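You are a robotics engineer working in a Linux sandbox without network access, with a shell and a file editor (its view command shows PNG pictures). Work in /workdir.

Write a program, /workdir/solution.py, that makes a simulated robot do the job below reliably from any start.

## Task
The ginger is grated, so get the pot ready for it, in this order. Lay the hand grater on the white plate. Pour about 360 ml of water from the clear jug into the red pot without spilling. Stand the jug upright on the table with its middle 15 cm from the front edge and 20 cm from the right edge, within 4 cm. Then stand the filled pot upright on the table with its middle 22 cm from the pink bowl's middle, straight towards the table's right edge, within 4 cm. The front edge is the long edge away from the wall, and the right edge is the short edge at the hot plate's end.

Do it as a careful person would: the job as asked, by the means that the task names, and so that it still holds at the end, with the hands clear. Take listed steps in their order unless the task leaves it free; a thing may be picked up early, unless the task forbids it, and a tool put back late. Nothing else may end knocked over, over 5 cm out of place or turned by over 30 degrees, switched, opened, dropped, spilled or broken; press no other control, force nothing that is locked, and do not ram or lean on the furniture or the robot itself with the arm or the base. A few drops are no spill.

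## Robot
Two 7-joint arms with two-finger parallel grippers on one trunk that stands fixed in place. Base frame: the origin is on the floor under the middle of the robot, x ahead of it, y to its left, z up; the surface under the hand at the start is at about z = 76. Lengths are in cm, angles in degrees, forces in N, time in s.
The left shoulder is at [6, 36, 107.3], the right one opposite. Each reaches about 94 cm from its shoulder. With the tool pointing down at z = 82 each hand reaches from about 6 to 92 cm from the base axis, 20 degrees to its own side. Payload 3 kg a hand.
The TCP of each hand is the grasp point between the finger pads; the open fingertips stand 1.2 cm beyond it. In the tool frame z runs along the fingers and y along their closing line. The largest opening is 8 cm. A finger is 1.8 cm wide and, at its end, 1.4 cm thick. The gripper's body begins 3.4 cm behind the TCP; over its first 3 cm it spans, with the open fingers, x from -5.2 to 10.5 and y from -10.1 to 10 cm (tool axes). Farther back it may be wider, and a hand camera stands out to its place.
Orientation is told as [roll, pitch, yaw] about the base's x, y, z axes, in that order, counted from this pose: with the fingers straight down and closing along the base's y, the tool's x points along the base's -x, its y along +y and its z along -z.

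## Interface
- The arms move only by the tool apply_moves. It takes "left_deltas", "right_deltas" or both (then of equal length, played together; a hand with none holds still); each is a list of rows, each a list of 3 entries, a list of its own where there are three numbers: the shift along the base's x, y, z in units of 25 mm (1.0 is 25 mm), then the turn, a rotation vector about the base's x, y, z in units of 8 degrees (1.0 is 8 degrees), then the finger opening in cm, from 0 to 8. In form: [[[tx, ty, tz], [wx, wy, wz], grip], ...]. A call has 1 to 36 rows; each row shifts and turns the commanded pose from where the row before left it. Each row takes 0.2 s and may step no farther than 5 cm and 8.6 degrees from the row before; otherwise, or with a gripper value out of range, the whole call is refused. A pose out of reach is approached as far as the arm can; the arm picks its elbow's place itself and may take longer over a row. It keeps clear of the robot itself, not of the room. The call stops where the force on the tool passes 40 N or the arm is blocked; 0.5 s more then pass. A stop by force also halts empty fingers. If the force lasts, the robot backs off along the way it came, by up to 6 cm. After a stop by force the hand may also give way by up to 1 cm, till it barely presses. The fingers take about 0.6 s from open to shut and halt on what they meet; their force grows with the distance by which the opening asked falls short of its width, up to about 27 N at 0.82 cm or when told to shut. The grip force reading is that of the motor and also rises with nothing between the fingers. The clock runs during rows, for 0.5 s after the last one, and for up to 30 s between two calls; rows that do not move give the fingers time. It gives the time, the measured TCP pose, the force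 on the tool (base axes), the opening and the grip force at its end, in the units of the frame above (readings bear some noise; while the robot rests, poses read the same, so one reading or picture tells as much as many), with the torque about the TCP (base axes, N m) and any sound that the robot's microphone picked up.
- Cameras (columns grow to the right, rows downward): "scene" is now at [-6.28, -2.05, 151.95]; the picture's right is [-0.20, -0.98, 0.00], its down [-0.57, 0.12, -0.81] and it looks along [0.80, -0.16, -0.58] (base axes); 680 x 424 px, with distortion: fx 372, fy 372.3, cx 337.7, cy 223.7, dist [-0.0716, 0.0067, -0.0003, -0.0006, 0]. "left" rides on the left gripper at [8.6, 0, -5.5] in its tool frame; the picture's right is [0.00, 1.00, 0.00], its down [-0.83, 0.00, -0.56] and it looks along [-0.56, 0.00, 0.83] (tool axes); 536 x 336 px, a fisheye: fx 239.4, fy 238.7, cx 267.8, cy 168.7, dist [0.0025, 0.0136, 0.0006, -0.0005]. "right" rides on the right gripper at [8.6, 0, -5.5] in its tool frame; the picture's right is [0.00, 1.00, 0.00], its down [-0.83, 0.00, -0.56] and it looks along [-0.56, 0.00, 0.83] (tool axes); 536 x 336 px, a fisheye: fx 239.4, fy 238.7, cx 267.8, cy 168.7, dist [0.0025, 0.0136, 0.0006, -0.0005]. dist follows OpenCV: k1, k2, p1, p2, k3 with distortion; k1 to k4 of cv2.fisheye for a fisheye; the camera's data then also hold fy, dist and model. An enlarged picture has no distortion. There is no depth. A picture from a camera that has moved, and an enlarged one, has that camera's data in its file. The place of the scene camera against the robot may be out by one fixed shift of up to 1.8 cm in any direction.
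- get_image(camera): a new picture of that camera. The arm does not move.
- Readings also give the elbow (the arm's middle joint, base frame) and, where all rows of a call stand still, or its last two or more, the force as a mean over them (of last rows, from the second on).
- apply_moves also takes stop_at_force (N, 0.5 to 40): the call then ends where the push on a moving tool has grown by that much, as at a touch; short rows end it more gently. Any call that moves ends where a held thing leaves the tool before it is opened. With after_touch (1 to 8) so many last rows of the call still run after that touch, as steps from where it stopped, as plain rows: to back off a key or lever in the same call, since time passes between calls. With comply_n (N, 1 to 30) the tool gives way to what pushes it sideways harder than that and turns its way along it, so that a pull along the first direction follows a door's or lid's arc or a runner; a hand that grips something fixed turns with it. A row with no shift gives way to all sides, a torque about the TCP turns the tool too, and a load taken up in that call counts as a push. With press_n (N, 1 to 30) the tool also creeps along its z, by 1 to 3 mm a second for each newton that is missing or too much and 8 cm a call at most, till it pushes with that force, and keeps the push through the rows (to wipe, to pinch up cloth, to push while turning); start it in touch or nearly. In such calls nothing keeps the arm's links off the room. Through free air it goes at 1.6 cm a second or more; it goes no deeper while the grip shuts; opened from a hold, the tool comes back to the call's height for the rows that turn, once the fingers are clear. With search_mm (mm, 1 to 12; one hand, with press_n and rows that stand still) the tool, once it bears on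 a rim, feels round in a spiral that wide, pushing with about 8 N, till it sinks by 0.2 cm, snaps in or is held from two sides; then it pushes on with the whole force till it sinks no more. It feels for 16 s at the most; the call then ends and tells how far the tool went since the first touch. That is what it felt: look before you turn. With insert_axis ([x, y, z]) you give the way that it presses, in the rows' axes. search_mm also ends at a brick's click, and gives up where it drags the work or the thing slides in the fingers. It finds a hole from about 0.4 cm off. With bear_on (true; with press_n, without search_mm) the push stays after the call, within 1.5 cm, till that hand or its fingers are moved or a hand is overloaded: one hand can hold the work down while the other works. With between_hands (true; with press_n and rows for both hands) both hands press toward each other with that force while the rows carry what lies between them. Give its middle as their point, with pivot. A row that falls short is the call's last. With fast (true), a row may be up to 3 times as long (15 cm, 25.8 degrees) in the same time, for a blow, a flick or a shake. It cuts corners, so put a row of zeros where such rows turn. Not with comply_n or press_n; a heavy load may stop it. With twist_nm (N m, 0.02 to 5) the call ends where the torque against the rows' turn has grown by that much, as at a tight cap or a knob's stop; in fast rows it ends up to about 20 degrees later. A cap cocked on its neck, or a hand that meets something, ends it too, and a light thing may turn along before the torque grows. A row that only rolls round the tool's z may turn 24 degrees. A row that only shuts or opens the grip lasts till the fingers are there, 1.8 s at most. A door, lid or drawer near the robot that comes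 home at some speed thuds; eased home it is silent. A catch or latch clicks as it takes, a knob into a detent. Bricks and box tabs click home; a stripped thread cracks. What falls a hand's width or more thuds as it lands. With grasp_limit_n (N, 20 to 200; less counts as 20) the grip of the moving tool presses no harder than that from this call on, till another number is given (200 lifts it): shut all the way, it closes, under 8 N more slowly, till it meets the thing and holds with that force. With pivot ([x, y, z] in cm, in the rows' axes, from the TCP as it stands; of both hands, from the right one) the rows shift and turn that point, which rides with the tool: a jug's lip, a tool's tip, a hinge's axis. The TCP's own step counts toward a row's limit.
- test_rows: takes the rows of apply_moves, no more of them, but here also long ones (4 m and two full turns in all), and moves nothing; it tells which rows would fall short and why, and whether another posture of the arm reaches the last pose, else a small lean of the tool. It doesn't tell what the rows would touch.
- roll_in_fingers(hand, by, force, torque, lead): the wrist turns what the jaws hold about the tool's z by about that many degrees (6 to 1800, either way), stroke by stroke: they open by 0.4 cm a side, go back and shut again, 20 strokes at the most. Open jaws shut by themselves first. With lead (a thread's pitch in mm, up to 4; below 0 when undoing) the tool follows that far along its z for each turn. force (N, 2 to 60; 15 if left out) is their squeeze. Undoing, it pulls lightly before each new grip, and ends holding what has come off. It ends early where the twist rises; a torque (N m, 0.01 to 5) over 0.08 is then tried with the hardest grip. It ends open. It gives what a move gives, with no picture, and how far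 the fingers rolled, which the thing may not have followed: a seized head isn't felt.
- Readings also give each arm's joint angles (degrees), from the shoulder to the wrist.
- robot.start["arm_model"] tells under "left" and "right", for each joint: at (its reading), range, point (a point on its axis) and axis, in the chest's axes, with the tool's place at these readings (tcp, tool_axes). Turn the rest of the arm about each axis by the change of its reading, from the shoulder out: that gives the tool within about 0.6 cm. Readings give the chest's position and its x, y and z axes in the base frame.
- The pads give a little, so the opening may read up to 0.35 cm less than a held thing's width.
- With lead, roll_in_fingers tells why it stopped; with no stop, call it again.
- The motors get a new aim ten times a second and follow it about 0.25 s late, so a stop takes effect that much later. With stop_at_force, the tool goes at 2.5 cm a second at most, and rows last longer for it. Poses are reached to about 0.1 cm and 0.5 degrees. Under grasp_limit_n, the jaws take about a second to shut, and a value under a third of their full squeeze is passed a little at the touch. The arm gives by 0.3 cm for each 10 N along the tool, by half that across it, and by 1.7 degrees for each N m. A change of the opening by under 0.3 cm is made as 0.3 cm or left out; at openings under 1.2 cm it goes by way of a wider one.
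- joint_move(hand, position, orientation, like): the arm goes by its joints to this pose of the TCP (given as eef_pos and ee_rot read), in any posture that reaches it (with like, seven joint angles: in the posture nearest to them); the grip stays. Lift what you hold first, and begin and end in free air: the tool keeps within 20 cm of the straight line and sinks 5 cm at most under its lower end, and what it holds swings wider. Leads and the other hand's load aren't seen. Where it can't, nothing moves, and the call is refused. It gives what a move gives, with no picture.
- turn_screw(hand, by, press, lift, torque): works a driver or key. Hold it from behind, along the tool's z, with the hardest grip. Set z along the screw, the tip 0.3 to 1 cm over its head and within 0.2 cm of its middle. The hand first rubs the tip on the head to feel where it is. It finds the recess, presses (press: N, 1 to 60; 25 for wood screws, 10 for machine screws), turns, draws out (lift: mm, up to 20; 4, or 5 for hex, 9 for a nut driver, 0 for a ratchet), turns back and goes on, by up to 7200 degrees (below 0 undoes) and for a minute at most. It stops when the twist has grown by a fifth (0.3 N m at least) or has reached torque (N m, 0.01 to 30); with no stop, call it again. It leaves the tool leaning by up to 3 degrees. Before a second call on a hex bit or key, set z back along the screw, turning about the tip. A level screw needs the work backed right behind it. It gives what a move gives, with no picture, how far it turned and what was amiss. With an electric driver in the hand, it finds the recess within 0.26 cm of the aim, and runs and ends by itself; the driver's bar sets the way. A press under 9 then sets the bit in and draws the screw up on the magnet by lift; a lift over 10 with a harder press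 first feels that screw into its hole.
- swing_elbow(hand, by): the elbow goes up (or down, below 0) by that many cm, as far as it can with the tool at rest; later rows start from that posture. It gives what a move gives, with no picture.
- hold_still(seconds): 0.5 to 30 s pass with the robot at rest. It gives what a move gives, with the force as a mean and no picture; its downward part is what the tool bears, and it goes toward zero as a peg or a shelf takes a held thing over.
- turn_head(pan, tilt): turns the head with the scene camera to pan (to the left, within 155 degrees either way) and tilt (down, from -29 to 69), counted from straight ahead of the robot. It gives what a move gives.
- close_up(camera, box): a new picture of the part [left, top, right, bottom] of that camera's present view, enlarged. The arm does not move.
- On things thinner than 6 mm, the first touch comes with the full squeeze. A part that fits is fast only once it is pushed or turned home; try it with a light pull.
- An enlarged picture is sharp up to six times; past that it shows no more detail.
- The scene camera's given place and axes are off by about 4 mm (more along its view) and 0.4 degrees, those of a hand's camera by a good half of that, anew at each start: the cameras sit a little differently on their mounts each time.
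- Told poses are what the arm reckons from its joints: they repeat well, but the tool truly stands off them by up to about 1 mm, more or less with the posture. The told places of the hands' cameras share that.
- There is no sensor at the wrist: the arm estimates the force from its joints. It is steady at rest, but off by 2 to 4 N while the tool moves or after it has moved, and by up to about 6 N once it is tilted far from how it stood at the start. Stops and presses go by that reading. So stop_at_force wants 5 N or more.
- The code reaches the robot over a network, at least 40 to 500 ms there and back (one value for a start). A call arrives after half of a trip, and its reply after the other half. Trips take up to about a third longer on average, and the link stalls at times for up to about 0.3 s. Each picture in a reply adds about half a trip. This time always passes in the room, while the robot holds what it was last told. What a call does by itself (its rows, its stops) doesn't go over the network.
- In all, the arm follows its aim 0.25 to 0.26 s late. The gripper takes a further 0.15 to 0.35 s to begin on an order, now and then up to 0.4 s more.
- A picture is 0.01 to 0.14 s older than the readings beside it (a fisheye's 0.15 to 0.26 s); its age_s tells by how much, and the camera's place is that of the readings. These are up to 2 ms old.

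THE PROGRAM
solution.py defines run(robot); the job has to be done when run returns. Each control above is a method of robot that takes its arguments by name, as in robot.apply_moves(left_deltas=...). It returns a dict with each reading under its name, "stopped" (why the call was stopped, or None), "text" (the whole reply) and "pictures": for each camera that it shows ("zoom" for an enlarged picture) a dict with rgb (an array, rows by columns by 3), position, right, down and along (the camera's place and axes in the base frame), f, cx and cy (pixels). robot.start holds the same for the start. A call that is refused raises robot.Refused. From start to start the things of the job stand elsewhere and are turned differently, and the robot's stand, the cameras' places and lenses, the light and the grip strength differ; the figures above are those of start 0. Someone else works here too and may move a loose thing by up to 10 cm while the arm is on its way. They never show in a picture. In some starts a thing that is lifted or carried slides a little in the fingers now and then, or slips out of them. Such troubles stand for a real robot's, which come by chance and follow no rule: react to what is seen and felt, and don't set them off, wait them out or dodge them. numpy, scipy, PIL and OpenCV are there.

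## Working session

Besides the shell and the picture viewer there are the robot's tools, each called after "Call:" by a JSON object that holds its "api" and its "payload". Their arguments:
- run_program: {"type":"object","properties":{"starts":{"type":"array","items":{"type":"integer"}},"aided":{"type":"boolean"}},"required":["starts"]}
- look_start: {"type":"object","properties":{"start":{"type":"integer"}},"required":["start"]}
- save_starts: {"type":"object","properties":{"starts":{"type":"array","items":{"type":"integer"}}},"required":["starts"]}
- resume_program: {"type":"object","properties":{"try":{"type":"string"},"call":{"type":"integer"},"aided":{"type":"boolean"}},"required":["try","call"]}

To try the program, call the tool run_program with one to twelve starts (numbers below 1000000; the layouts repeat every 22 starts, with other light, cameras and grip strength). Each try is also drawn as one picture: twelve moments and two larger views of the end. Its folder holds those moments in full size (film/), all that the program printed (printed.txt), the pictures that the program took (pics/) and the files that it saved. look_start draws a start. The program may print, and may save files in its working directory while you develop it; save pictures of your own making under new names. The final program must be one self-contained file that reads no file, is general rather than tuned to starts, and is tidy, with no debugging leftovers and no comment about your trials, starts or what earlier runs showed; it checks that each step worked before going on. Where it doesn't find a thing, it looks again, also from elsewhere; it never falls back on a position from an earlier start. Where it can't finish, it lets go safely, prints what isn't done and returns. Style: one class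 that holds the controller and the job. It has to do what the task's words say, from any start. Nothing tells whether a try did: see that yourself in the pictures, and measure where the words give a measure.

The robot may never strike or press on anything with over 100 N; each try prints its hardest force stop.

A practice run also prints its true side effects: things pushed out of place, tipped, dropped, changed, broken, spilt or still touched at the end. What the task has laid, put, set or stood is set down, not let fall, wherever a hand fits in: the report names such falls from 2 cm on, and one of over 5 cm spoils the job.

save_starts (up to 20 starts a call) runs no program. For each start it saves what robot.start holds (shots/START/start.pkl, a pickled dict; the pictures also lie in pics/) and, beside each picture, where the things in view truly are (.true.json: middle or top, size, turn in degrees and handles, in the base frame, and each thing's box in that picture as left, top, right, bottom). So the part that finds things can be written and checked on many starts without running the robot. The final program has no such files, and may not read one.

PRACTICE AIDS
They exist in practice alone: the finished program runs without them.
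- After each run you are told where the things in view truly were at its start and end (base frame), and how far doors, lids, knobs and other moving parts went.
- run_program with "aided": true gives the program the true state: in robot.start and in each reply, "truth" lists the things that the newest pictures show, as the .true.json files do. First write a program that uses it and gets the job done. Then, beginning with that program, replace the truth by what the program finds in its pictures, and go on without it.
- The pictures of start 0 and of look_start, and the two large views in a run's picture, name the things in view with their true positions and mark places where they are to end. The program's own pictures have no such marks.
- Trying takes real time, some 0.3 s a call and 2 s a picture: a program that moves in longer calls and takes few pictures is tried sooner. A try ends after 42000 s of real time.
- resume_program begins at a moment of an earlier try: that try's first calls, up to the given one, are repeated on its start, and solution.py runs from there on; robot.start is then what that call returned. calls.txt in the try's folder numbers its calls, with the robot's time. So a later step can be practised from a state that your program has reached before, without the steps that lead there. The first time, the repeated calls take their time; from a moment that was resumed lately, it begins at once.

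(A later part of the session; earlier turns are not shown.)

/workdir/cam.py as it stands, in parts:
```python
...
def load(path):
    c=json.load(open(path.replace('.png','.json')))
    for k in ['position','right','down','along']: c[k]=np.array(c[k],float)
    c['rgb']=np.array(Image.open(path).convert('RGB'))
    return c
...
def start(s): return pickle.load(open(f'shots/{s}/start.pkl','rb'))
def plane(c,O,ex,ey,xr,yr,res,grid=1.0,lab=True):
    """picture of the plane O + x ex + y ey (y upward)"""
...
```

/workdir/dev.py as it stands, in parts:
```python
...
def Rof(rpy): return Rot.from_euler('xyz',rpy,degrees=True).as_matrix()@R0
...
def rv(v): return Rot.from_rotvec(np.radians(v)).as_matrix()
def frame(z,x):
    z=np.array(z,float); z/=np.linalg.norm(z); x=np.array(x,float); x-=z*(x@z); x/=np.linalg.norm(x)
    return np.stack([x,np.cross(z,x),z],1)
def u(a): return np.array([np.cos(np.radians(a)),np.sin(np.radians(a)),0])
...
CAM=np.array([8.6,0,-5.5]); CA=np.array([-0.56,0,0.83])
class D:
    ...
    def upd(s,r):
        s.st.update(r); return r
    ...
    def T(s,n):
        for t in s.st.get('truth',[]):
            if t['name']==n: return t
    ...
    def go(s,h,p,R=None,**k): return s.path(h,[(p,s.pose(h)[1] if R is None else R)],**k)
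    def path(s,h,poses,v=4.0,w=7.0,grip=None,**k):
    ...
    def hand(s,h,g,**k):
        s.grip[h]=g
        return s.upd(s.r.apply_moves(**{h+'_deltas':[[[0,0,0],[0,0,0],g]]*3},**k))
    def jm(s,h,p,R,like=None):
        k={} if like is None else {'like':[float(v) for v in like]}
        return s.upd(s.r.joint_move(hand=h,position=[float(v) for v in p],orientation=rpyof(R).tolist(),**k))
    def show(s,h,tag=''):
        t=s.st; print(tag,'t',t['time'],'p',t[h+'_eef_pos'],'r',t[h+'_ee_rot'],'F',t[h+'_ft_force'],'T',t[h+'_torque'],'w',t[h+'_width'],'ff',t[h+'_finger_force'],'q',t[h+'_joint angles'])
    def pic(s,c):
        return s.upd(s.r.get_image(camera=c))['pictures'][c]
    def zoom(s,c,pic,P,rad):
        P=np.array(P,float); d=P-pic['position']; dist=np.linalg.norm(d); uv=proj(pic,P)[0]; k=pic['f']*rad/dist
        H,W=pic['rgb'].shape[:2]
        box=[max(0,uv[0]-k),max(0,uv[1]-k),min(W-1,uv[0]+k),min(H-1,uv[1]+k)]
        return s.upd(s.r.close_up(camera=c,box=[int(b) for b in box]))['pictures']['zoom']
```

Call:
{"api": "run_program", "payload": {"starts": [0], "aided": true}}

```text
start 0: the program ran to its end; ended at 67 s after 43 calls; force stops 0; side effects: none; picture: runs/006_start0/film.png
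truly, at the start (base frame, cm): hand grater middle [67.7, 1.7, 76.9], turned 5.0 degrees; side plate middle [66.0, 22.9, 76.9], turned -16.0 degrees; water jug middle [56.8, -12.9, 86.5], turned -83.0 degrees; red milk pot middle [85.0, -17.5, 81.3], turned -92.0 degrees; dark wooden table top [90.5, 25.0, 76.0], turned -90.0 degrees
truly, at the end (base frame, cm): hand grater middle [67.7, 1.7, 76.9], turned 5.0 degrees; side plate middle [66.0, 22.9, 76.9], turned -16.0 degrees; water jug middle [57.0, -29.1, 86.5], turned -88.0 degrees; red milk pot middle [85.0, -17.5, 81.3], turned -92.0 degrees; dark wooden table top [90.5, 25.0, 76.0], turned -90.0 degrees; sponge middle [82.5, -41.0, 77.6]; right hot plate heat dial middle [97.8, -37.0, 80.3], turned to 210.0 degrees (shut 210.0, open 0.0)
truly, parts that move: left hot plate heat dial turns from 210 (shut) to 0 (open) degrees: 210 at the start, 210 to 210 on the way, 210 at the end; right hot plate heat dial turns from 210 (shut) to 0 (open) degrees: 210 at the start, 210 to 210 on the way, 210 at the end
4] -86.0 19 [75.5, 101.3] [[57.3, -31.3, 93.7]]
  off by 2.38 cm 1.3 deg
down t 43.1 p [57.55, -28.4, 94.68] r [-1.1, -44.2, 93.1] F [2.5, -17.7, 30.7] T [-0.47, 0.12, 0.18] w 0.0 ff 19.1 q [2.8, 10.4, -6.6, 128.3, 54.1, 61.0, -132.4]
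   jug [57.1, -25.6, 88.0] -85.0 14 [75.6, 100.5] [[57.7, -32.6, 92.8]]
open t 46.0 p [57.62, -28.66, 94.83] r [-0.9, -44.1, 93.0] F [-0.2, -2.7, 0.2] T [-0.12, 0.07, 0.11] w 8.01 ff 0.1 q [2.6, 10.3, -6.7, 128.1, 53.7, 61.4, -132.2]
  off by 2.38 cm 1.2 deg
pre t 47.0 p [56.72, -32.59, 98.17] r [0.9, -45.9, 92.7] F [-0.1, 0.2, 0.7] T [-0.18, -0.08, -0.06] w 8.01 ff 0.0 q [-0.8, 7.5, -9.3, 126.6, 49.4, 69.7, -131.4]
   jug [56.8, -28.6, 86.5] -88.0 0 [76.0, 97.0] [[57.1, -36.7, 89.4]]
pre t 48.7 p [57.48, -45.98, 90.99] r [-2.6, -80.3, 95.1] F [1.3, 2.1, -0.3] T [-0.2, 0.08, 0.17] w 8.01 ff 0.0 q [-22.2, 38.6, -10.9, 103.7, 60.9, 106.2, -151.4]
at t 50.3 p [57.03, -36.25, 89.27] r [1.5, -80.0, 90.3] F [-1.9, 0.0, -2.5] T [0.26, 0.03, -0.39] w 8.01 ff 0.0 q [-14.5, 33.9, -8.5, 114.9, 67.2, 96.8, -152.7]
shut t 52.1 p [57.05, -36.22, 89.27] r [1.0, -80.0, 90.9] F [-2.2, 0.9, -1.7] T [0.11, -0.03, -0.38] w 2.1 ff 26.9 q [-14.5, 33.9, -8.4, 114.9, 67.1, 96.8, -152.8]
up.5 t 53.3 p [57.04, -36.08, 89.69] r [1.5, -79.7, 90.4] F [-0.6, 0.8, -9.6] T [0.02, -0.09, -0.32] w 2.1 ff 26.5 q [-14.3, 33.1, -8.4, 115.4, 67.1, 96.5, -152.3]
   jug [56.8, -28.6, 86.7] -88.0 2 [75.9, 97.5] [[57.1, -36.5, 89.8]]
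up3 t 55.5 p [57.09, -36.17, 92.26] r [-0.4, -79.7, 92.5] F [-1.6, 0.2, -9.5] T [0.01, 0.22, -0.15] w 2.1 ff 26.6 q [-14.5, 30.0, -8.4, 116.2, 66.7, 97.5, -150.6]
   jug [56.9, -29.3, 87.8] -88.0 12 [75.7, 99.9] [[57.1, -36.6, 92.3]]
hold t 61.2 p [57.09, -36.18, 92.25] r [-0.4, -79.7, 92.5] F [-1.7, -0.5, -8.5] T [0.02, 0.24, -0.13] w 2.1 ff 27.1 q [-14.5, 30.0, -8.4, 116.2, 66.7, 97.5, -150.6]
[-1.56, -0.45, -8.6]
   jug [56.9, -29.3, 87.8] -88.0 12 [75.7, 99.9] [[57.1, -36.6, 92.3]]
down t 63.6 p [57.16, -36.46, 89.61] r [-1.3, -80.8, 93.1] F [-0.2, -4.8, -0.8] T [0.33, 0.07, -0.05] w 2.1 ff 26.9 q [-15.4, 34.1, -7.9, 114.4, 67.1, 97.6, -152.9]
   jug [57.0, -28.9, 86.6] -88.0 1 [76.0, 97.3] [[57.2, -36.9, 89.6]]
open t 66.2 p [57.12, -36.45, 89.59] r [-0.3, -80.9, 92.2] F [-0.8, 1.2, -2.3] T [0.14, -0.01, -0.22] w 7.98 ff 0.0 q [-15.5, 34.2, -7.8, 114.4, 67.1, 97.7, -152.8]
pre t 67.3 p [57.32, -45.75, 90.88] r [0.8, -79.8, 91.0] F [0.1, -0.9, -2.8] T [0.23, 0.06, 0.0] w 7.98 ff 0.0 q [-22.1, 37.9, -10.7, 104.9, 61.0, 105.0, -150.9]
```

```bash
cd /workdir; cat runs/006_start0/printed.txt | head -32
```

```text
   jug [56.8, -12.9, 86.5] -83.0 0 [76.0, 97.0] [[57.8, -20.9, 89.4]]
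pre t 5.6 p [57.25, -17.34, 104.05] r [0.1, 0.1, 96.9] F [-0.6, 1.8, 0.9] T [-0.17, -0.07, 0.04] w 8.01 ff 0.0 q [17.4, 1.5, 2.6, 121.4, -0.2, 57.3, -76.8]
at t 7.4 p [57.41, -17.35, 94.05] r [-0.1, -0.4, 97.2] F [0.5, 3.2, 1.5] T [-0.37, 0.04, 0.07] w 8.01 ff 0.2 q [17.0, 9.8, 2.9, 126.9, -0.2, 43.1, -77.2]
shut t 9.2 p [57.39, -17.41, 94.0] r [-0.1, -0.4, 97.1] F [0.3, -0.2, 1.8] T [-0.31, -0.02, 0.0] w 2.44 ff 27.0 q [17.0, 9.8, 2.9, 127.0, -0.2, 43.0, -77.1]
up.5 t 10.4 p [57.31, -17.23, 94.14] r [0.2, 0.2, 97.1] F [-0.4, 1.9, -8.7] T [-0.18, -0.11, -0.03] w 2.44 ff 27.5 q [17.3, 9.7, 2.9, 126.7, -1.0, 43.8, -76.3]
   jug [56.8, -12.8, 86.6] -83.0 1 [76.0, 97.2] [[57.8, -20.7, 89.6]]
  off by 0.54 cm 0.3 deg
up3 t 12.7 p [57.33, -17.37, 97.54] r [0.1, 0.3, 97.1] F [-0.9, 0.1, -10.5] T [-0.35, -0.13, -0.08] w 2.24 ff 26.7 q [17.0, 6.5, 3.0, 125.4, -0.8, 48.3, -76.5]
   jug [57.3, -16.6, 88.8] -83.0 28 [75.4, 102.3] [[58.0, -22.3, 95.2]]
hold t 18.5 p [57.31, -17.33, 97.55] r [0.0, 0.3, 97.1] F [-1.0, 0.0, -8.7] T [-0.31, -0.23, -0.1] w 2.24 ff 26.9 q [17.1, 6.5, 3.0, 125.5, -0.8, 48.2, -76.5]
[-0.86, 0.07, -8.74]
   jug [57.3, -16.6, 88.8] -83.0 28 [75.4, 102.3] [[58.0, -22.3, 95.2]]
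STOPPED stopped in row 9 (right hand): the held thing left the tool; the commanded pose is now the measured one
  off by 1.58 cm 0.4 deg
down t 20.9 p [57.53, -17.33, 95.57] r [-0.2, -0.2, 96.7] F [0.8, 1.3, -8.7] T [-0.23, 0.11, 0.07] w 0.0 ff 23.7 q [16.8, 8.4, 3.2, 126.2, -0.4, 45.2, -76.5]
   jug [57.4, -16.5, 88.9] -83.0 29 [75.4, 102.3] [[58.1, -22.1, 95.2]]
open t 22.9 p [57.56, -17.36, 95.68] r [-0.5, -0.4, 96.7] F [0.9, 0.2, 1.1] T [-0.34, -0.05, 0.03] w 8.01 ff 0.1 q [16.7, 8.2, 3.2, 126.4, -0.3, 44.8, -76.7]
pre t 24.1 p [57.3, -17.36, 103.9] r [0.1, -0.1, 96.8] F [1.5, 0.8, 0.2] T [-0.12, 0.1, -0.02] w 8.01 ff 0.0 q [16.5, 1.6, 3.5, 121.4, 0.0, 57.0, -76.8]
   jug [56.7, -20.6, 87.4] -87.0 8 [75.5, 99.2] [[56.9, -28.2, 91.1]]
pre t 27.0 p [57.51, -33.98, 99.87] r [-0.2, -44.9, 93.2] F [0.0, 1.8, -0.6] T [-0.17, 0.06, -0.15] w 8.01 ff 0.1 q [-0.5, 6.9, -11.0, 124.6, 47.8, 70.9, -130.2]
at t 29.4 p [57.03, -27.13, 92.84] r [-0.2, -44.9, 93.2] F [-0.3, 1.6, -2.7] T [-0.04, 0.04, -0.04] w 8.01 ff 0.1 q [3.6, 12.1, -6.1, 128.9, 55.9, 60.1, -134.1]
shut t 31.6 p [57.03, -26.99, 92.6] r [0.3, -44.8, 93.0] F [-1.3, 3.0, -6.3] T [-0.03, 0.09, -0.04] w 0.0 ff 18.6 q [3.7, 12.5, -6.0, 128.8, 55.8, 60.1, -133.9]
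up.5 t 32.8 p [57.06, -27.12, 93.35] r [-0.1, -45.1, 93.1] F [-3.9, 4.0, -10.6] T [-0.12, -0.18, -0.28] w 0.0 ff 18.0 q [3.5, 11.7, -6.1, 128.8, 55.7, 60.7, -133.5]
   jug [56.9, -22.6, 87.0] -87.0 4 [75.9, 98.1] [[57.4, -30.5, 90.4]]
up3 t 35.0 p [57.05, -26.97, 95.68] r [-0.1, -44.9, 93.0] F [-0.8, 2.1, -8.3] T [-0.05, 0.1, -0.11] w 0.0 ff 18.2 q [3.6, 8.8, -6.2, 128.9, 54.0, 61.9, -130.8]
   jug [56.8, -24.6, 88.4] -86.0 19 [75.5, 101.2] [[57.3, -31.3, 93.7]]
hold t 40.8 p [57.09, -26.99, 95.7] r [-0.1, -44.8, 93.0] F [0.0, 1.8, -7.5] T [-0.08, 0.04, -0.05] w 0.0 ff 18.1 q [3.6, 8.9, -6.2, 128.8, 54.0, 61.9, -130.7]
[-0.13, 1.64, -7.45]
   jug [56.8, -24.6, 88.4] -86.0 19 [75.5, 101.3] [[57.3, -31.3, 93.7]]
  off by 2.38 cm 1.3 deg
down t 43.1 p [57.55, -28.4, 94.68] r [-1.1, -44.2, 93.1] F [2.5, -17.7, 30.7] T [-0.47, 0.12, 0.18] w 0.0 ff 19.1 q [2.8, 10.4, -6.6, 128.3, 54.1, 61.0, -132.4]
   jug [57.1, -25.6, 88.0] -85.0 14 [75.6, 100.5] [[57.7, -32.6, 92.8]]
```

View /workdir/runs/006_start0/film.png

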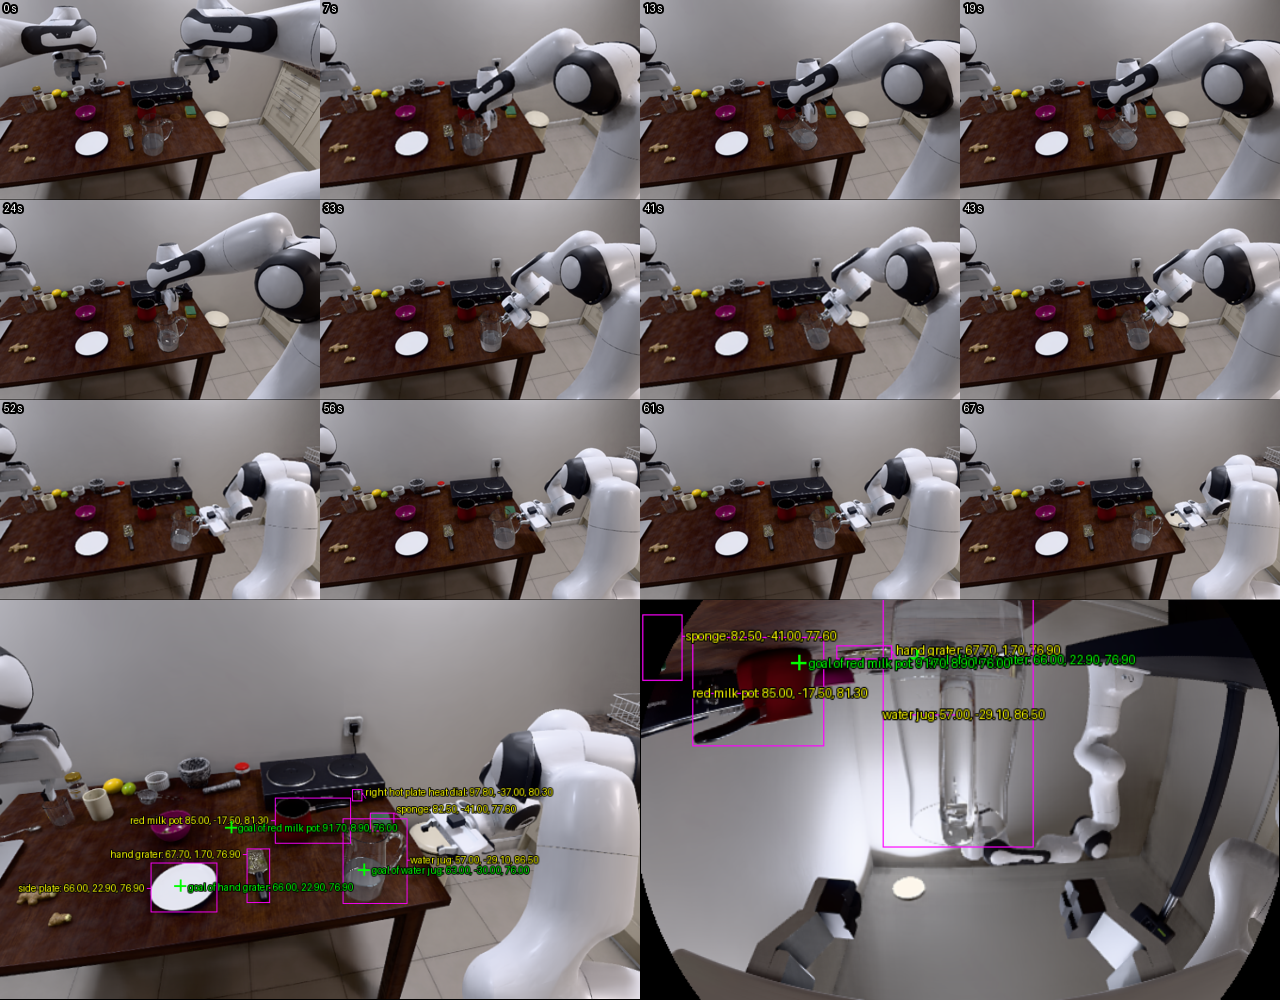

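```bash
cd /workdir; cat > solution.py <<'E'
import sys; sys.path.insert(0,'/workdir')
from dev import *
def run(robot):
    d=D(robot); h='right'
    # left hand is looked at by the right camera
    PL=np.array([52,12,112.])
    d.go('left',PL,Rof([0,0,90])); d.show('left')
    R=rv([0,0,90])@rv([0,-45,0])@Rof([0,0,0])
    d.go('right',[47,-28,120],rv([0,0,90])@Rof([0,0,0]))
    d.go('right',np.array([52,-22,114.5])-R@CAM,R); d.show('right')
    for yaw,g in [(90,8),(90,2.1),(90,0),(0,2.1),(-90,2.1)]:
        d.go('left',PL,Rof([0,0,yaw]),grip=g); d.hand('left',g); d.show('left')
        p=d.pic('right'); d.zoom('right',p,PL+[0,0,4],11)
    d.go('left',[50,40,120],Rof([0,0,0]))
    def jug():
        d.pic('scene'); t=d.T('water jug'); print('   jug',t['centre'],t['yaw'],t['tilt'],t['foot_top_z'],t['handles']); return t
    t=jug(); e=u(t['yaw']); A=np.array(t['centre'])-2.45*e; A[2]=76
    n=np.cross(Z,e)
    R=frame(-Z,-e*-1); 
    R=frame(-Z,e)
    P=A-n*4.7+Z*19.3
    d.go(h,[50,-28,118],R)
    d.go(h,P+Z*10,R,grip=4); d.show(h,'pre')
    d.go(h,P,R,v=2); d.show(h,'at')
    d.go(h,P+Z*0.3,R,v=2); d.show(h,'at')
    d.hand(h,0,grasp_limit_n=100); d.show(h,'shut')
    d.go(h,P+Z*3,R,v=0.4); d.show(h,'up3'); jug()
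    r=d.upd(robot.hold_still(seconds=3)); d.show(h,'hold'); print(r[h+'_mean force']); jug()
    d.go(h,P+Z*2,R,v=0.4); d.show(h,'up2'); jug()
    r=d.upd(robot.hold_still(seconds=3)); d.show(h,'hold'); print(r[h+'_mean force']); jug()
    d.go(h,P,R,v=0.4); d.show(h,'down'); jug()
    d.hand(h,4); d.show(h,'open')
    d.go(h,P+Z*10,R); d.show(h,'pre')
E
```

```text
(no output)
```

Call:
{"api": "run_program", "payload": {"starts": [0], "aided": true}}

```text
start 0: the program ran to its end; ended at 54 s after 42 calls; force stops 0; side effects: none; picture: runs/007_start0/film.png
truly, at the start (base frame, cm): hand grater middle [67.7, 1.7, 76.9], turned 5.0 degrees; side plate middle [66.0, 22.9, 76.9], turned -16.0 degrees; water jug middle [56.8, -12.9, 86.5], turned -83.0 degrees; red milk pot middle [85.0, -17.5, 81.3], turned -92.0 degrees; dark wooden table top [90.5, 25.0, 76.0], turned -90.0 degrees
truly, at the end (base frame, cm): hand grater middle [67.7, 1.7, 76.9], turned 5.0 degrees; side plate middle [66.0, 22.9, 76.9], turned -16.0 degrees; water jug middle [55.5, -12.8, 86.5], turned -84.0 degrees; red milk pot middle [85.0, -17.5, 81.3], turned -92.0 degrees; dark wooden table top [90.5, 25.0, 76.0], turned -90.0 degrees
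2, -0.3] F [-0.8, 0.1, 0.7] T [-0.1, -0.02, 0.12] w 2.1 ff 0.0 q [20.7, -6.8, 6.5, 119.0, 0.9, 67.9, 26.6]
 t 25.8 p [52.01, 12.0, 112.02] r [0.0, -0.1, -90.0] F [-2.4, -3.1, -0.1] T [0.24, -0.27, 0.06] w 2.1 ff 0.1 q [24.6, -6.9, 2.8, 119.2, 0.5, 67.6, -62.8]
   jug [56.8, -12.9, 86.5] -83.0 0 [76.0, 97.0] [[57.8, -20.9, 89.4]]
pre t 33.5 p [51.73, -11.01, 105.27] r [0.2, 0.2, 96.8] F [-1.7, 0.9, 0.8] T [-0.16, -0.33, 0.01] w 4.0 ff 0.1 q [29.2, -3.2, -0.4, 125.1, -0.2, 58.4, -68.0]
at t 35.1 p [51.91, -11.11, 95.34] r [0.0, -0.3, 97.3] F [0.5, 1.4, 0.8] T [-0.34, 0.06, 0.09] w 4.0 ff 0.2 q [28.6, 4.9, -0.2, 131.4, 0.5, 43.6, -69.3]
at t 35.9 p [51.8, -11.02, 95.56] r [-0.2, 0.1, 96.9] F [2.2, 1.5, 0.2] T [-0.36, 0.16, -0.08] w 4.0 ff 0.1 q [28.8, 4.5, -0.1, 131.5, -0.3, 43.8, -68.0]
shut t 37.6 p [51.88, -11.02, 95.59] r [-1.0, 0.1, 97.0] F [-0.2, 2.2, -0.2] T [-0.31, -0.54, 0.05] w 0.5 ff 27.0 q [28.8, 4.3, -0.2, 131.9, -0.6, 42.9, -67.9]
up3 t 39.7 p [51.8, -11.07, 98.21] r [1.4, 0.0, 97.0] F [-1.3, 0.4, -13.1] T [-0.21, 0.38, -0.05] w 0.5 ff 26.9 q [28.5, 2.5, 0.0, 129.2, 0.7, 49.6, -68.9]
   jug [55.9, -12.9, 88.7] -83.0 6 [77.6, 99.9] [[57.1, -20.9, 91.5]]
hold t 43.4 p [51.79, -10.98, 98.27] r [0.9, 0.0, 97.0] F [1.0, 0.2, -13.3] T [-0.05, 0.57, -0.1] w 0.5 ff 27.3 q [28.5, 2.3, 0.0, 129.5, 0.4, 49.0, -68.7]
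[0.42, 0.29, -13.18]
   jug [56.0, -12.9, 88.8] -83.0 5 [77.7, 99.9] [[57.1, -20.8, 91.5]]
up2 t 44.8 p [51.85, -11.09, 97.28] r [0.0, 0.0, 97.0] F [-0.2, -0.4, -12.6] T [-0.04, 0.39, 0.08] w 0.53 ff 26.9 q [28.5, 2.9, 0.1, 130.6, 0.0, 46.4, -68.4]
   jug [56.0, -12.9, 87.8] -83.0 5 [76.7, 98.9] [[57.2, -20.9, 90.6]]
hold t 48.6 p [51.84, -11.09, 97.3] r [0.0, -0.1, 97.0] F [0.1, -0.2, -12.3] T [-0.08, 0.47, 0.09] w 0.53 ff 26.9 q [28.5, 2.9, 0.1, 130.7, 0.1, 46.5, -68.5]
[-0.07, -0.17, -12.22]
   jug [56.0, -12.9, 87.8] -83.0 5 [76.7, 98.9] [[57.2, -20.9, 90.6]]
  off by 0.91 cm 0.4 deg
down t 50.5 p [51.77, -10.94, 96.2] r [-0.4, -0.1, 97.0] F [-9.8, 1.4, 9.9] T [-0.48, 0.33, -0.09] w 0.5 ff 26.6 q [28.5, 3.9, 0.3, 131.4, -0.1, 44.3, -68.2]
   jug [56.2, -12.8, 86.8] -84.0 4 [75.8, 97.8] [[57.3, -20.8, 89.6]]
open t 53.1 p [51.73, -10.97, 96.17] r [-0.6, 0.1, 97.0] F [0.7, 2.2, 1.2] T [-0.27, 0.03, 0.03] w 3.98 ff 0.1 q [28.5, 3.7, 0.3, 131.6, -0.5, 44.2, -67.9]
  off by 0.83 cm 0.2 deg
pre t 54.3 p [51.97, -11.07, 104.48] r [0.2, -0.1, 97.0] F [0.8, -0.6, -1.1] T [-0.02, 0.01, 0.04] w 3.98 ff 0.0 q [27.9, -2.5, 0.5, 125.5, 0.3, 57.2, -68.7]
```

```bash
cd /workdir; head -8 runs/007_start0/printed.txt | cut -c1-100; python3 -c "
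from cam import *
import glob
fs=sorted(glob.glob('runs/007_start0/pics/*zoom.png'))
ims=[]
for f in fs:
    c=load(f); ims.append(plane(c,[52,12,112],[1,0,0],[0,0,1],(-11,11),(-3,14),0.04))
ims.append(ims[0]*0)
Image.fromarray(np.vstack([np.hstack(ims[:3]),np.hstack(ims[3:6])])).save('o.png')
"
```

```text
 t 3.2 p [52.03, 11.96, 112.0] r [-0.2, -0.1, 90.4] F [-0.3, -0.9, 0.2] T [0.16, -0.03, 0.05] w 8.01
 t 8.5 p [52.02, -12.12, 116.67] r [-0.5, -45.1, 90.4] F [-0.3, 2.2, -2.2] T [-0.09, -0.05, 0.01] w 
 t 10.5 p [52.01, 12.0, 111.99] r [0.3, -0.2, 89.7] F [-0.9, -1.6, -0.1] T [0.16, -0.15, -0.05] w 8.
 t 13.5 p [51.99, 12.03, 112.01] r [-0.1, 0.3, 90.2] F [-0.4, -0.5, 0.4] T [0.09, -0.06, 0.06] w 2.1
 t 16.3 p [51.99, 12.01, 112.01] r [-0.2, -0.2, 90.2] F [-0.3, -0.2, 1.2] T [0.06, -0.05, 0.08] w 0.
 t 21.1 p [52.0, 11.99, 112.02] r [0.0, 0.2, -0.3] F [-0.8, 0.1, 0.7] T [-0.1, -0.02, 0.12] w 2.1 ff
 t 25.8 p [52.01, 12.0, 112.02] r [0.0, -0.1, -90.0] F [-2.4, -3.1, -0.1] T [0.24, -0.27, 0.06] w 2.
   jug [56.8, -12.9, 86.5] -83.0 0 [76.0, 97.0] [[57.8, -20.9, 89.4]]
```

View /workdir/o.png

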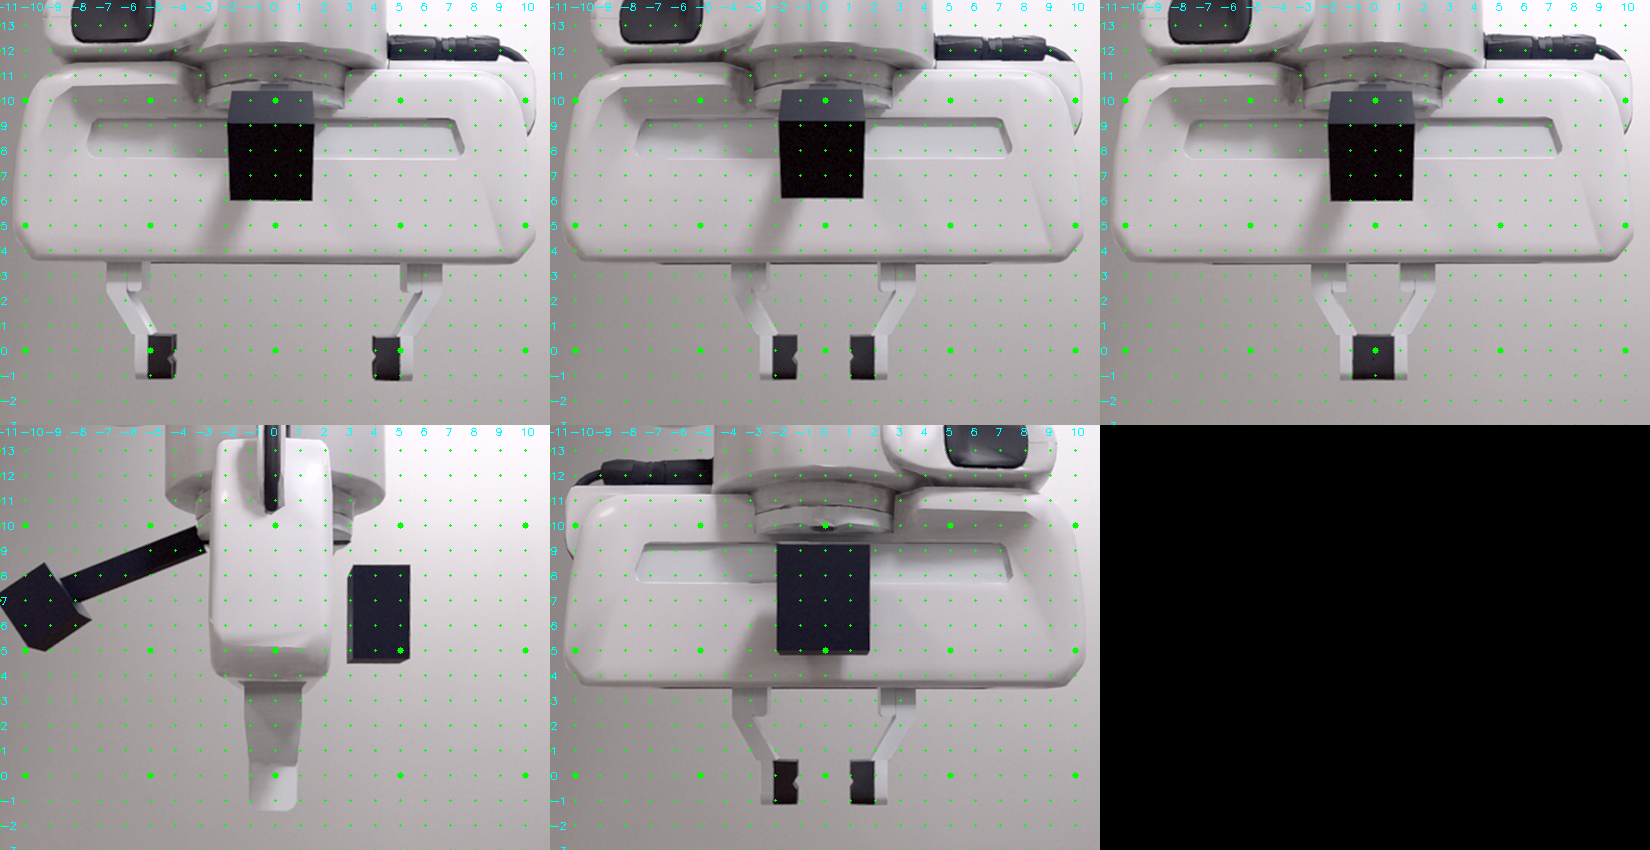

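```bash
cd /workdir; cat > kin.py <<'E'
import numpy as np
from scipy.spatial.transform import Rotation as Rot
def rot(a,t):
    K=np.array([[0,-a[2],a[1]],[a[2],0,-a[0]],[-a[1],a[0],0]])
    return np.eye(3)+np.sin(t)*K+(1-np.cos(t))*K@K
class Arm:
    def __init__(s,m,chest=(0,0,107.3)):
        s.at=np.array(m['at']); s.lo,s.hi=np.array(m['range']).T
        s.pt=np.array(m['point'])+chest; s.ax=np.array(m['axis']); s.ax/=np.linalg.norm(s.ax,axis=1,keepdims=True)
        s.tcp=np.array(m['tcp'])+chest; s.R=Rot.from_matrix(np.array(m['tool_axes']).T).as_matrix()
    def fk(s,q):
        R=np.eye(3); t=np.zeros(3); P=[];A=[]
        for i in range(7):
            P.append(R@s.pt[i]+t); A.append(R@s.ax[i])
            Q=rot(s.ax[i],np.radians(q[i]-s.at[i]))
            t=t+R@(s.pt[i]-Q@s.pt[i]); R=R@Q
        return R@s.tcp+t,R@s.R,np.array(P),np.array(A)
    def ik(s,p,R,q,it=60,margin=3):
        q=np.array(q,float); mid=(s.lo+s.hi)/2; half=(s.hi-s.lo)/2
        for k in range(it):
            t,Q,P,A=s.fk(q)
            e=np.r_[p-t,30*Rot.from_matrix(R@Q.T).as_rotvec()]
            n=np.linalg.norm(e)
            if n<0.02 and k>it//3: break
            if n>15: e*=15/n
            J=np.vstack([np.cross(A,t-P).T,30*A.T])
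            Ji=J.T@np.linalg.inv(J@J.T+4*np.eye(6))
            g=-((q-mid)/half)**5*0.15*(k<it//3*2)
            q=np.clip(q+np.degrees(Ji@e+g-Ji@J@g),s.lo+margin,s.hi-margin)
        t,Q,P,A=s.fk(q)
        return q,np.linalg.norm(np.r_[p-t,30*Rot.from_matrix(R@Q.T).as_rotvec()])
    def sols(s,p,R,n=20,seed=0):
        rg=np.random.default_rng(seed); out=[]
        for i in range(n):
            q0=s.lo+(s.hi-s.lo)*(0.15+0.7*rg.random(7)) if i else s.at
            q,e=s.ik(p,R,q0)
            if e<0.3: out.append((np.min(np.minimum(q-s.lo,s.hi-q)),q,s.fk(q)[2]))
        return sorted(out,key=lambda o:-o[0])
E
python3 -c "
from cam import *
from kin import *
from dev import *
np.set_printoptions(precision=1,suppress=True,linewidth=200)
st=start(0)
A={h:Arm(st['arm_model'][h]) for h in ['left','right']}
print(A['right'].fk([-14.5, 33.9, -8.4, 114.9, 67.1, 96.8, -152.8])[0],[57.05, -36.22, 89.27])
print(A['right'].fk([142.5, -29.2, -131.3, 110.9, 134.1, -10.7, -158.6])[0],[67.45, -32.5, 93.68])
for h in A:
  for pitch in [0,30,45]:
    for up in [1,-1]:
      z=u(22)*np.cos(np.radians(pitch))-Z*np.sin(np.radians(pitch))
      R=frame(z,Z*up)
      print(h,pitch,up)
      for m,q,P in A[h].sols(np.array([57.8,-21,89]),R)[:3]: print('   ',round(m),q,P[3])
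"

```

```text
[ 57.  -36.2  89.3] [57.05, -36.22, 89.27]
[ 67.5 -32.4  93.7] [67.45, -32.5, 93.68]
left 0 1
    36 [ 62.5  62.8   0.4  69.  -93.8  86.3 -48. ] [ 20.6   7.7 114.4]
    36 [ 61.1  62.9   2.7  69.1 -95.5  87.4 -48.1] [ 21.1   7.9 114.4]
    36 [ 67.9  63.2  -8.2  69.  -87.1  82.3 -48. ] [ 19.1   6.9 114.3]
left 0 -1
    6 [101.5  91.3 -71.2  73.3 -18.8  53.  113.2] [  7.4   3.5 104. ]
    4 [-77.4 -94.8 105.   73.6 -12.3  52.1 110.1] [  6.9   3.7 102.5]
    4 [100.5  88.8 -68.4  73.1 -23.4  53.9 115.3] [  7.8   3.5 105. ]
left 30 1
    47 [ 58.7  52.5  -0.5  75.  -69.7  65.  -59.6] [ 21.7  10.3 120. ]
    47 [ 58.2  52.5   0.2  75.  -70.3  65.3 -59.5] [ 21.8  10.4 120. ]
    46 [ 49.2  53.5  13.9  74.5 -79.9  71.3 -58.2] [ 24.2  11.9 119.7]
left 30 -1
    23 [ 98.6  76.2 -64.   79.4   1.2  43.9  91.3] [  8.6   3.7 111.3]
    16 [-78.5 -83.  109.1  79.1  14.6  44.8  84.4] [  7.3   3.4 108.5]
    14 [ 89.2  63.5 -46.9  78.4 -26.5  46.9 105.4] [ 12.5   5.3 116.3]
left 45 1
    49 [ 56.9  49.9  -2.   75.8 -53.3  56.9 -70.6] [ 22.3  11.5 121.4]
    49 [ 52.5  50.    4.5  75.4 -58.2  59.3 -69.2] [ 23.5  12.2 121.3]
    47 [ 43.6  51.6  18.   74.7 -68.2  64.7 -66.8] [ 25.7  13.7 120.8]
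left 45 -1
    33 [-90.  -63.7 128.9  79.   -0.8  44.4  85.7] [ 12.4   5.4 116.7]
    31 [ 93.3  67.9 -56.9  78.9   8.6  44.8  80.9] [ 11.1   4.7 115. ]
    25 [ 82.3  57.1 -39.   78.5 -17.8  45.8  94.4] [ 15.2   6.9 119.1]
right 0 1
    16 [ 108.2  -69.2 -114.8  144.9  147.7   55.5  -51.2] [ 22.7 -62.9 115.3]
    14 [-65.8  57.4  62.9 146.2 150.3  61.8 -41.3] [ 24.5 -59.1 121.2]
    7 [ 101.    71.1  -63.9  148.1 -156.6   70.9   58.4] [  7.4  -4.1 114.1]
right 0 -1
    10 [ -76.   -77.3  115.7  147.5 -154.3   68.2 -116.4] [  5.6  -3.5 110.7]
    9 [ 102.8   74.9  -64.2  147.7 -155.2   69.3 -118.4] [  6.3  -3.7 112.1]
    8 [ 102.    73.3  -64.1  147.9 -155.8   70.  -119.8] [  6.7  -3.8 112.9]
right 30 1
    5 [-82.8 -46.7 106.7 143.3 158.8  44.4  58.4] [ 10.8 -10.6 127.3]
    5 [ 96.6  45.3 -73.  143.1 158.8  43.9  57. ] [ 11.1 -11.1 127.8]
    5 [-85.7 -40.8 108.4 142.7 159.2  42.3  52.2] [ 12.1 -12.9 129.5]
right 30 -1
    5 [ 101.    56.3  -75.   144.2  158.5   47.9 -111.9] [  8.6  -7.5 123. ]
    5 [ -78.5  -57.8  104.8  144.3  158.6   48.4 -110.5] [  8.3  -7.1 122.3]
    5 [ 100.7  -85.3 -105.7  142.6 -159.3   42.    75.7] [ 19.7 -65.7 107.6]
right 45 1
    31 [-79.6 -54.6 103.4 140.5 133.1  41.2  85.7] [  9.   -8.1 124. ]
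    31 [101.3  57.3 -77.3 140.8 133.2  43.1  87.7] [  8.5  -7.4 122.8]
    31 [ -71.7   62.9   75.7  139.1 -133.3   34.8 -103.3] [ 22.7 -61.1 119.9]
right 45 -1
    31 [ -72.6   65.8   76.3  139.5 -133.2   36.8   74.4] [ 22.5 -61.9 118.5]
    30 [-76.8 -64.1 101.3 141.7 133.8  47.7 -87.4] [  7.2  -5.8 119.6]
    27 [ 105.7  -71.6 -102.6  140.4 -133.2   40.9   69.8] [ 22.  -63.2 115.6]
```

```bash
cd /workdir; cat >> dev.py <<'E'
import os
def variant(n):
    for k in range(n):
        try:
            os.close(os.open('/tmp/variant_%d'%k,os.O_CREAT|os.O_EXCL)); return k
        except FileExistsError: pass
    return 0
E
rm -f /tmp/variant_*
cat > solution.py <<'E'
import sys; sys.path.insert(0,'/workdir')
from dev import *
from kin import *
def run(robot):
    d=D(robot); h='left'; v=variant(4); print('variant',v)
    arm=Arm(robot.start['arm_model'][h])
    d.go('right',[45,-55,125],Rof([0,0,0]))
    def jug():
        d.pic('scene'); t=d.T('water jug'); print('   jug',t['centre'],t['yaw'],t['tilt'],t['foot_top_z'],t['handles']); return t
    t=jug(); e=u(t['yaw']); A=np.array(t['centre'])-2.45*e; A[2]=76
    n=np.cross(Z,e)
    g0,g1=4,0
    if v<2:
        pitch=[0,35][v]
        z=u(t['yaw']+90+15)*np.cos(np.radians(pitch))-Z*np.sin(np.radians(pitch))
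        R=frame(z,Z); P=A+10.5*e+13.3*Z-0.2*z
    elif v==2:
        z=u(t['yaw']+90+12); R=frame(z,e); P=A+7.3*e+18.2*Z-0.2*z
    else:
        z=u(t['yaw']+90+18); R=frame(z,e); P=A+7.5*e+12.3*Z-0.2*z; g0,g1=5,8
    pre=P-z*7
    q,err=arm.ik(pre+Z*20,R,[58,52,0,75,-70,65,-60 if v<2 else -140]); print(q.round(),err)
    d.jm(h,pre+Z*20,R,like=q); d.show(h,'jm')
    d.go(h,pre,R,grip=g0); d.show(h,'pre')
    d.go(h,P,R,v=1); d.go(h,P,R,v=1); d.show(h,'at'); jug()
    d.hand(h,g1); d.show(h,'shut'); jug()
    d.go(h,P+Z*4,R,v=0.4); d.show(h,'up4'); jug()
    r=d.upd(robot.hold_still(seconds=5)); d.show(h,'hold'); print(r[h+'_mean force']); jug()
    d.zoom('scene',d.pic('scene'),A+Z*12,20)
    d.pic(h)
E
```

```text
(no output)
```

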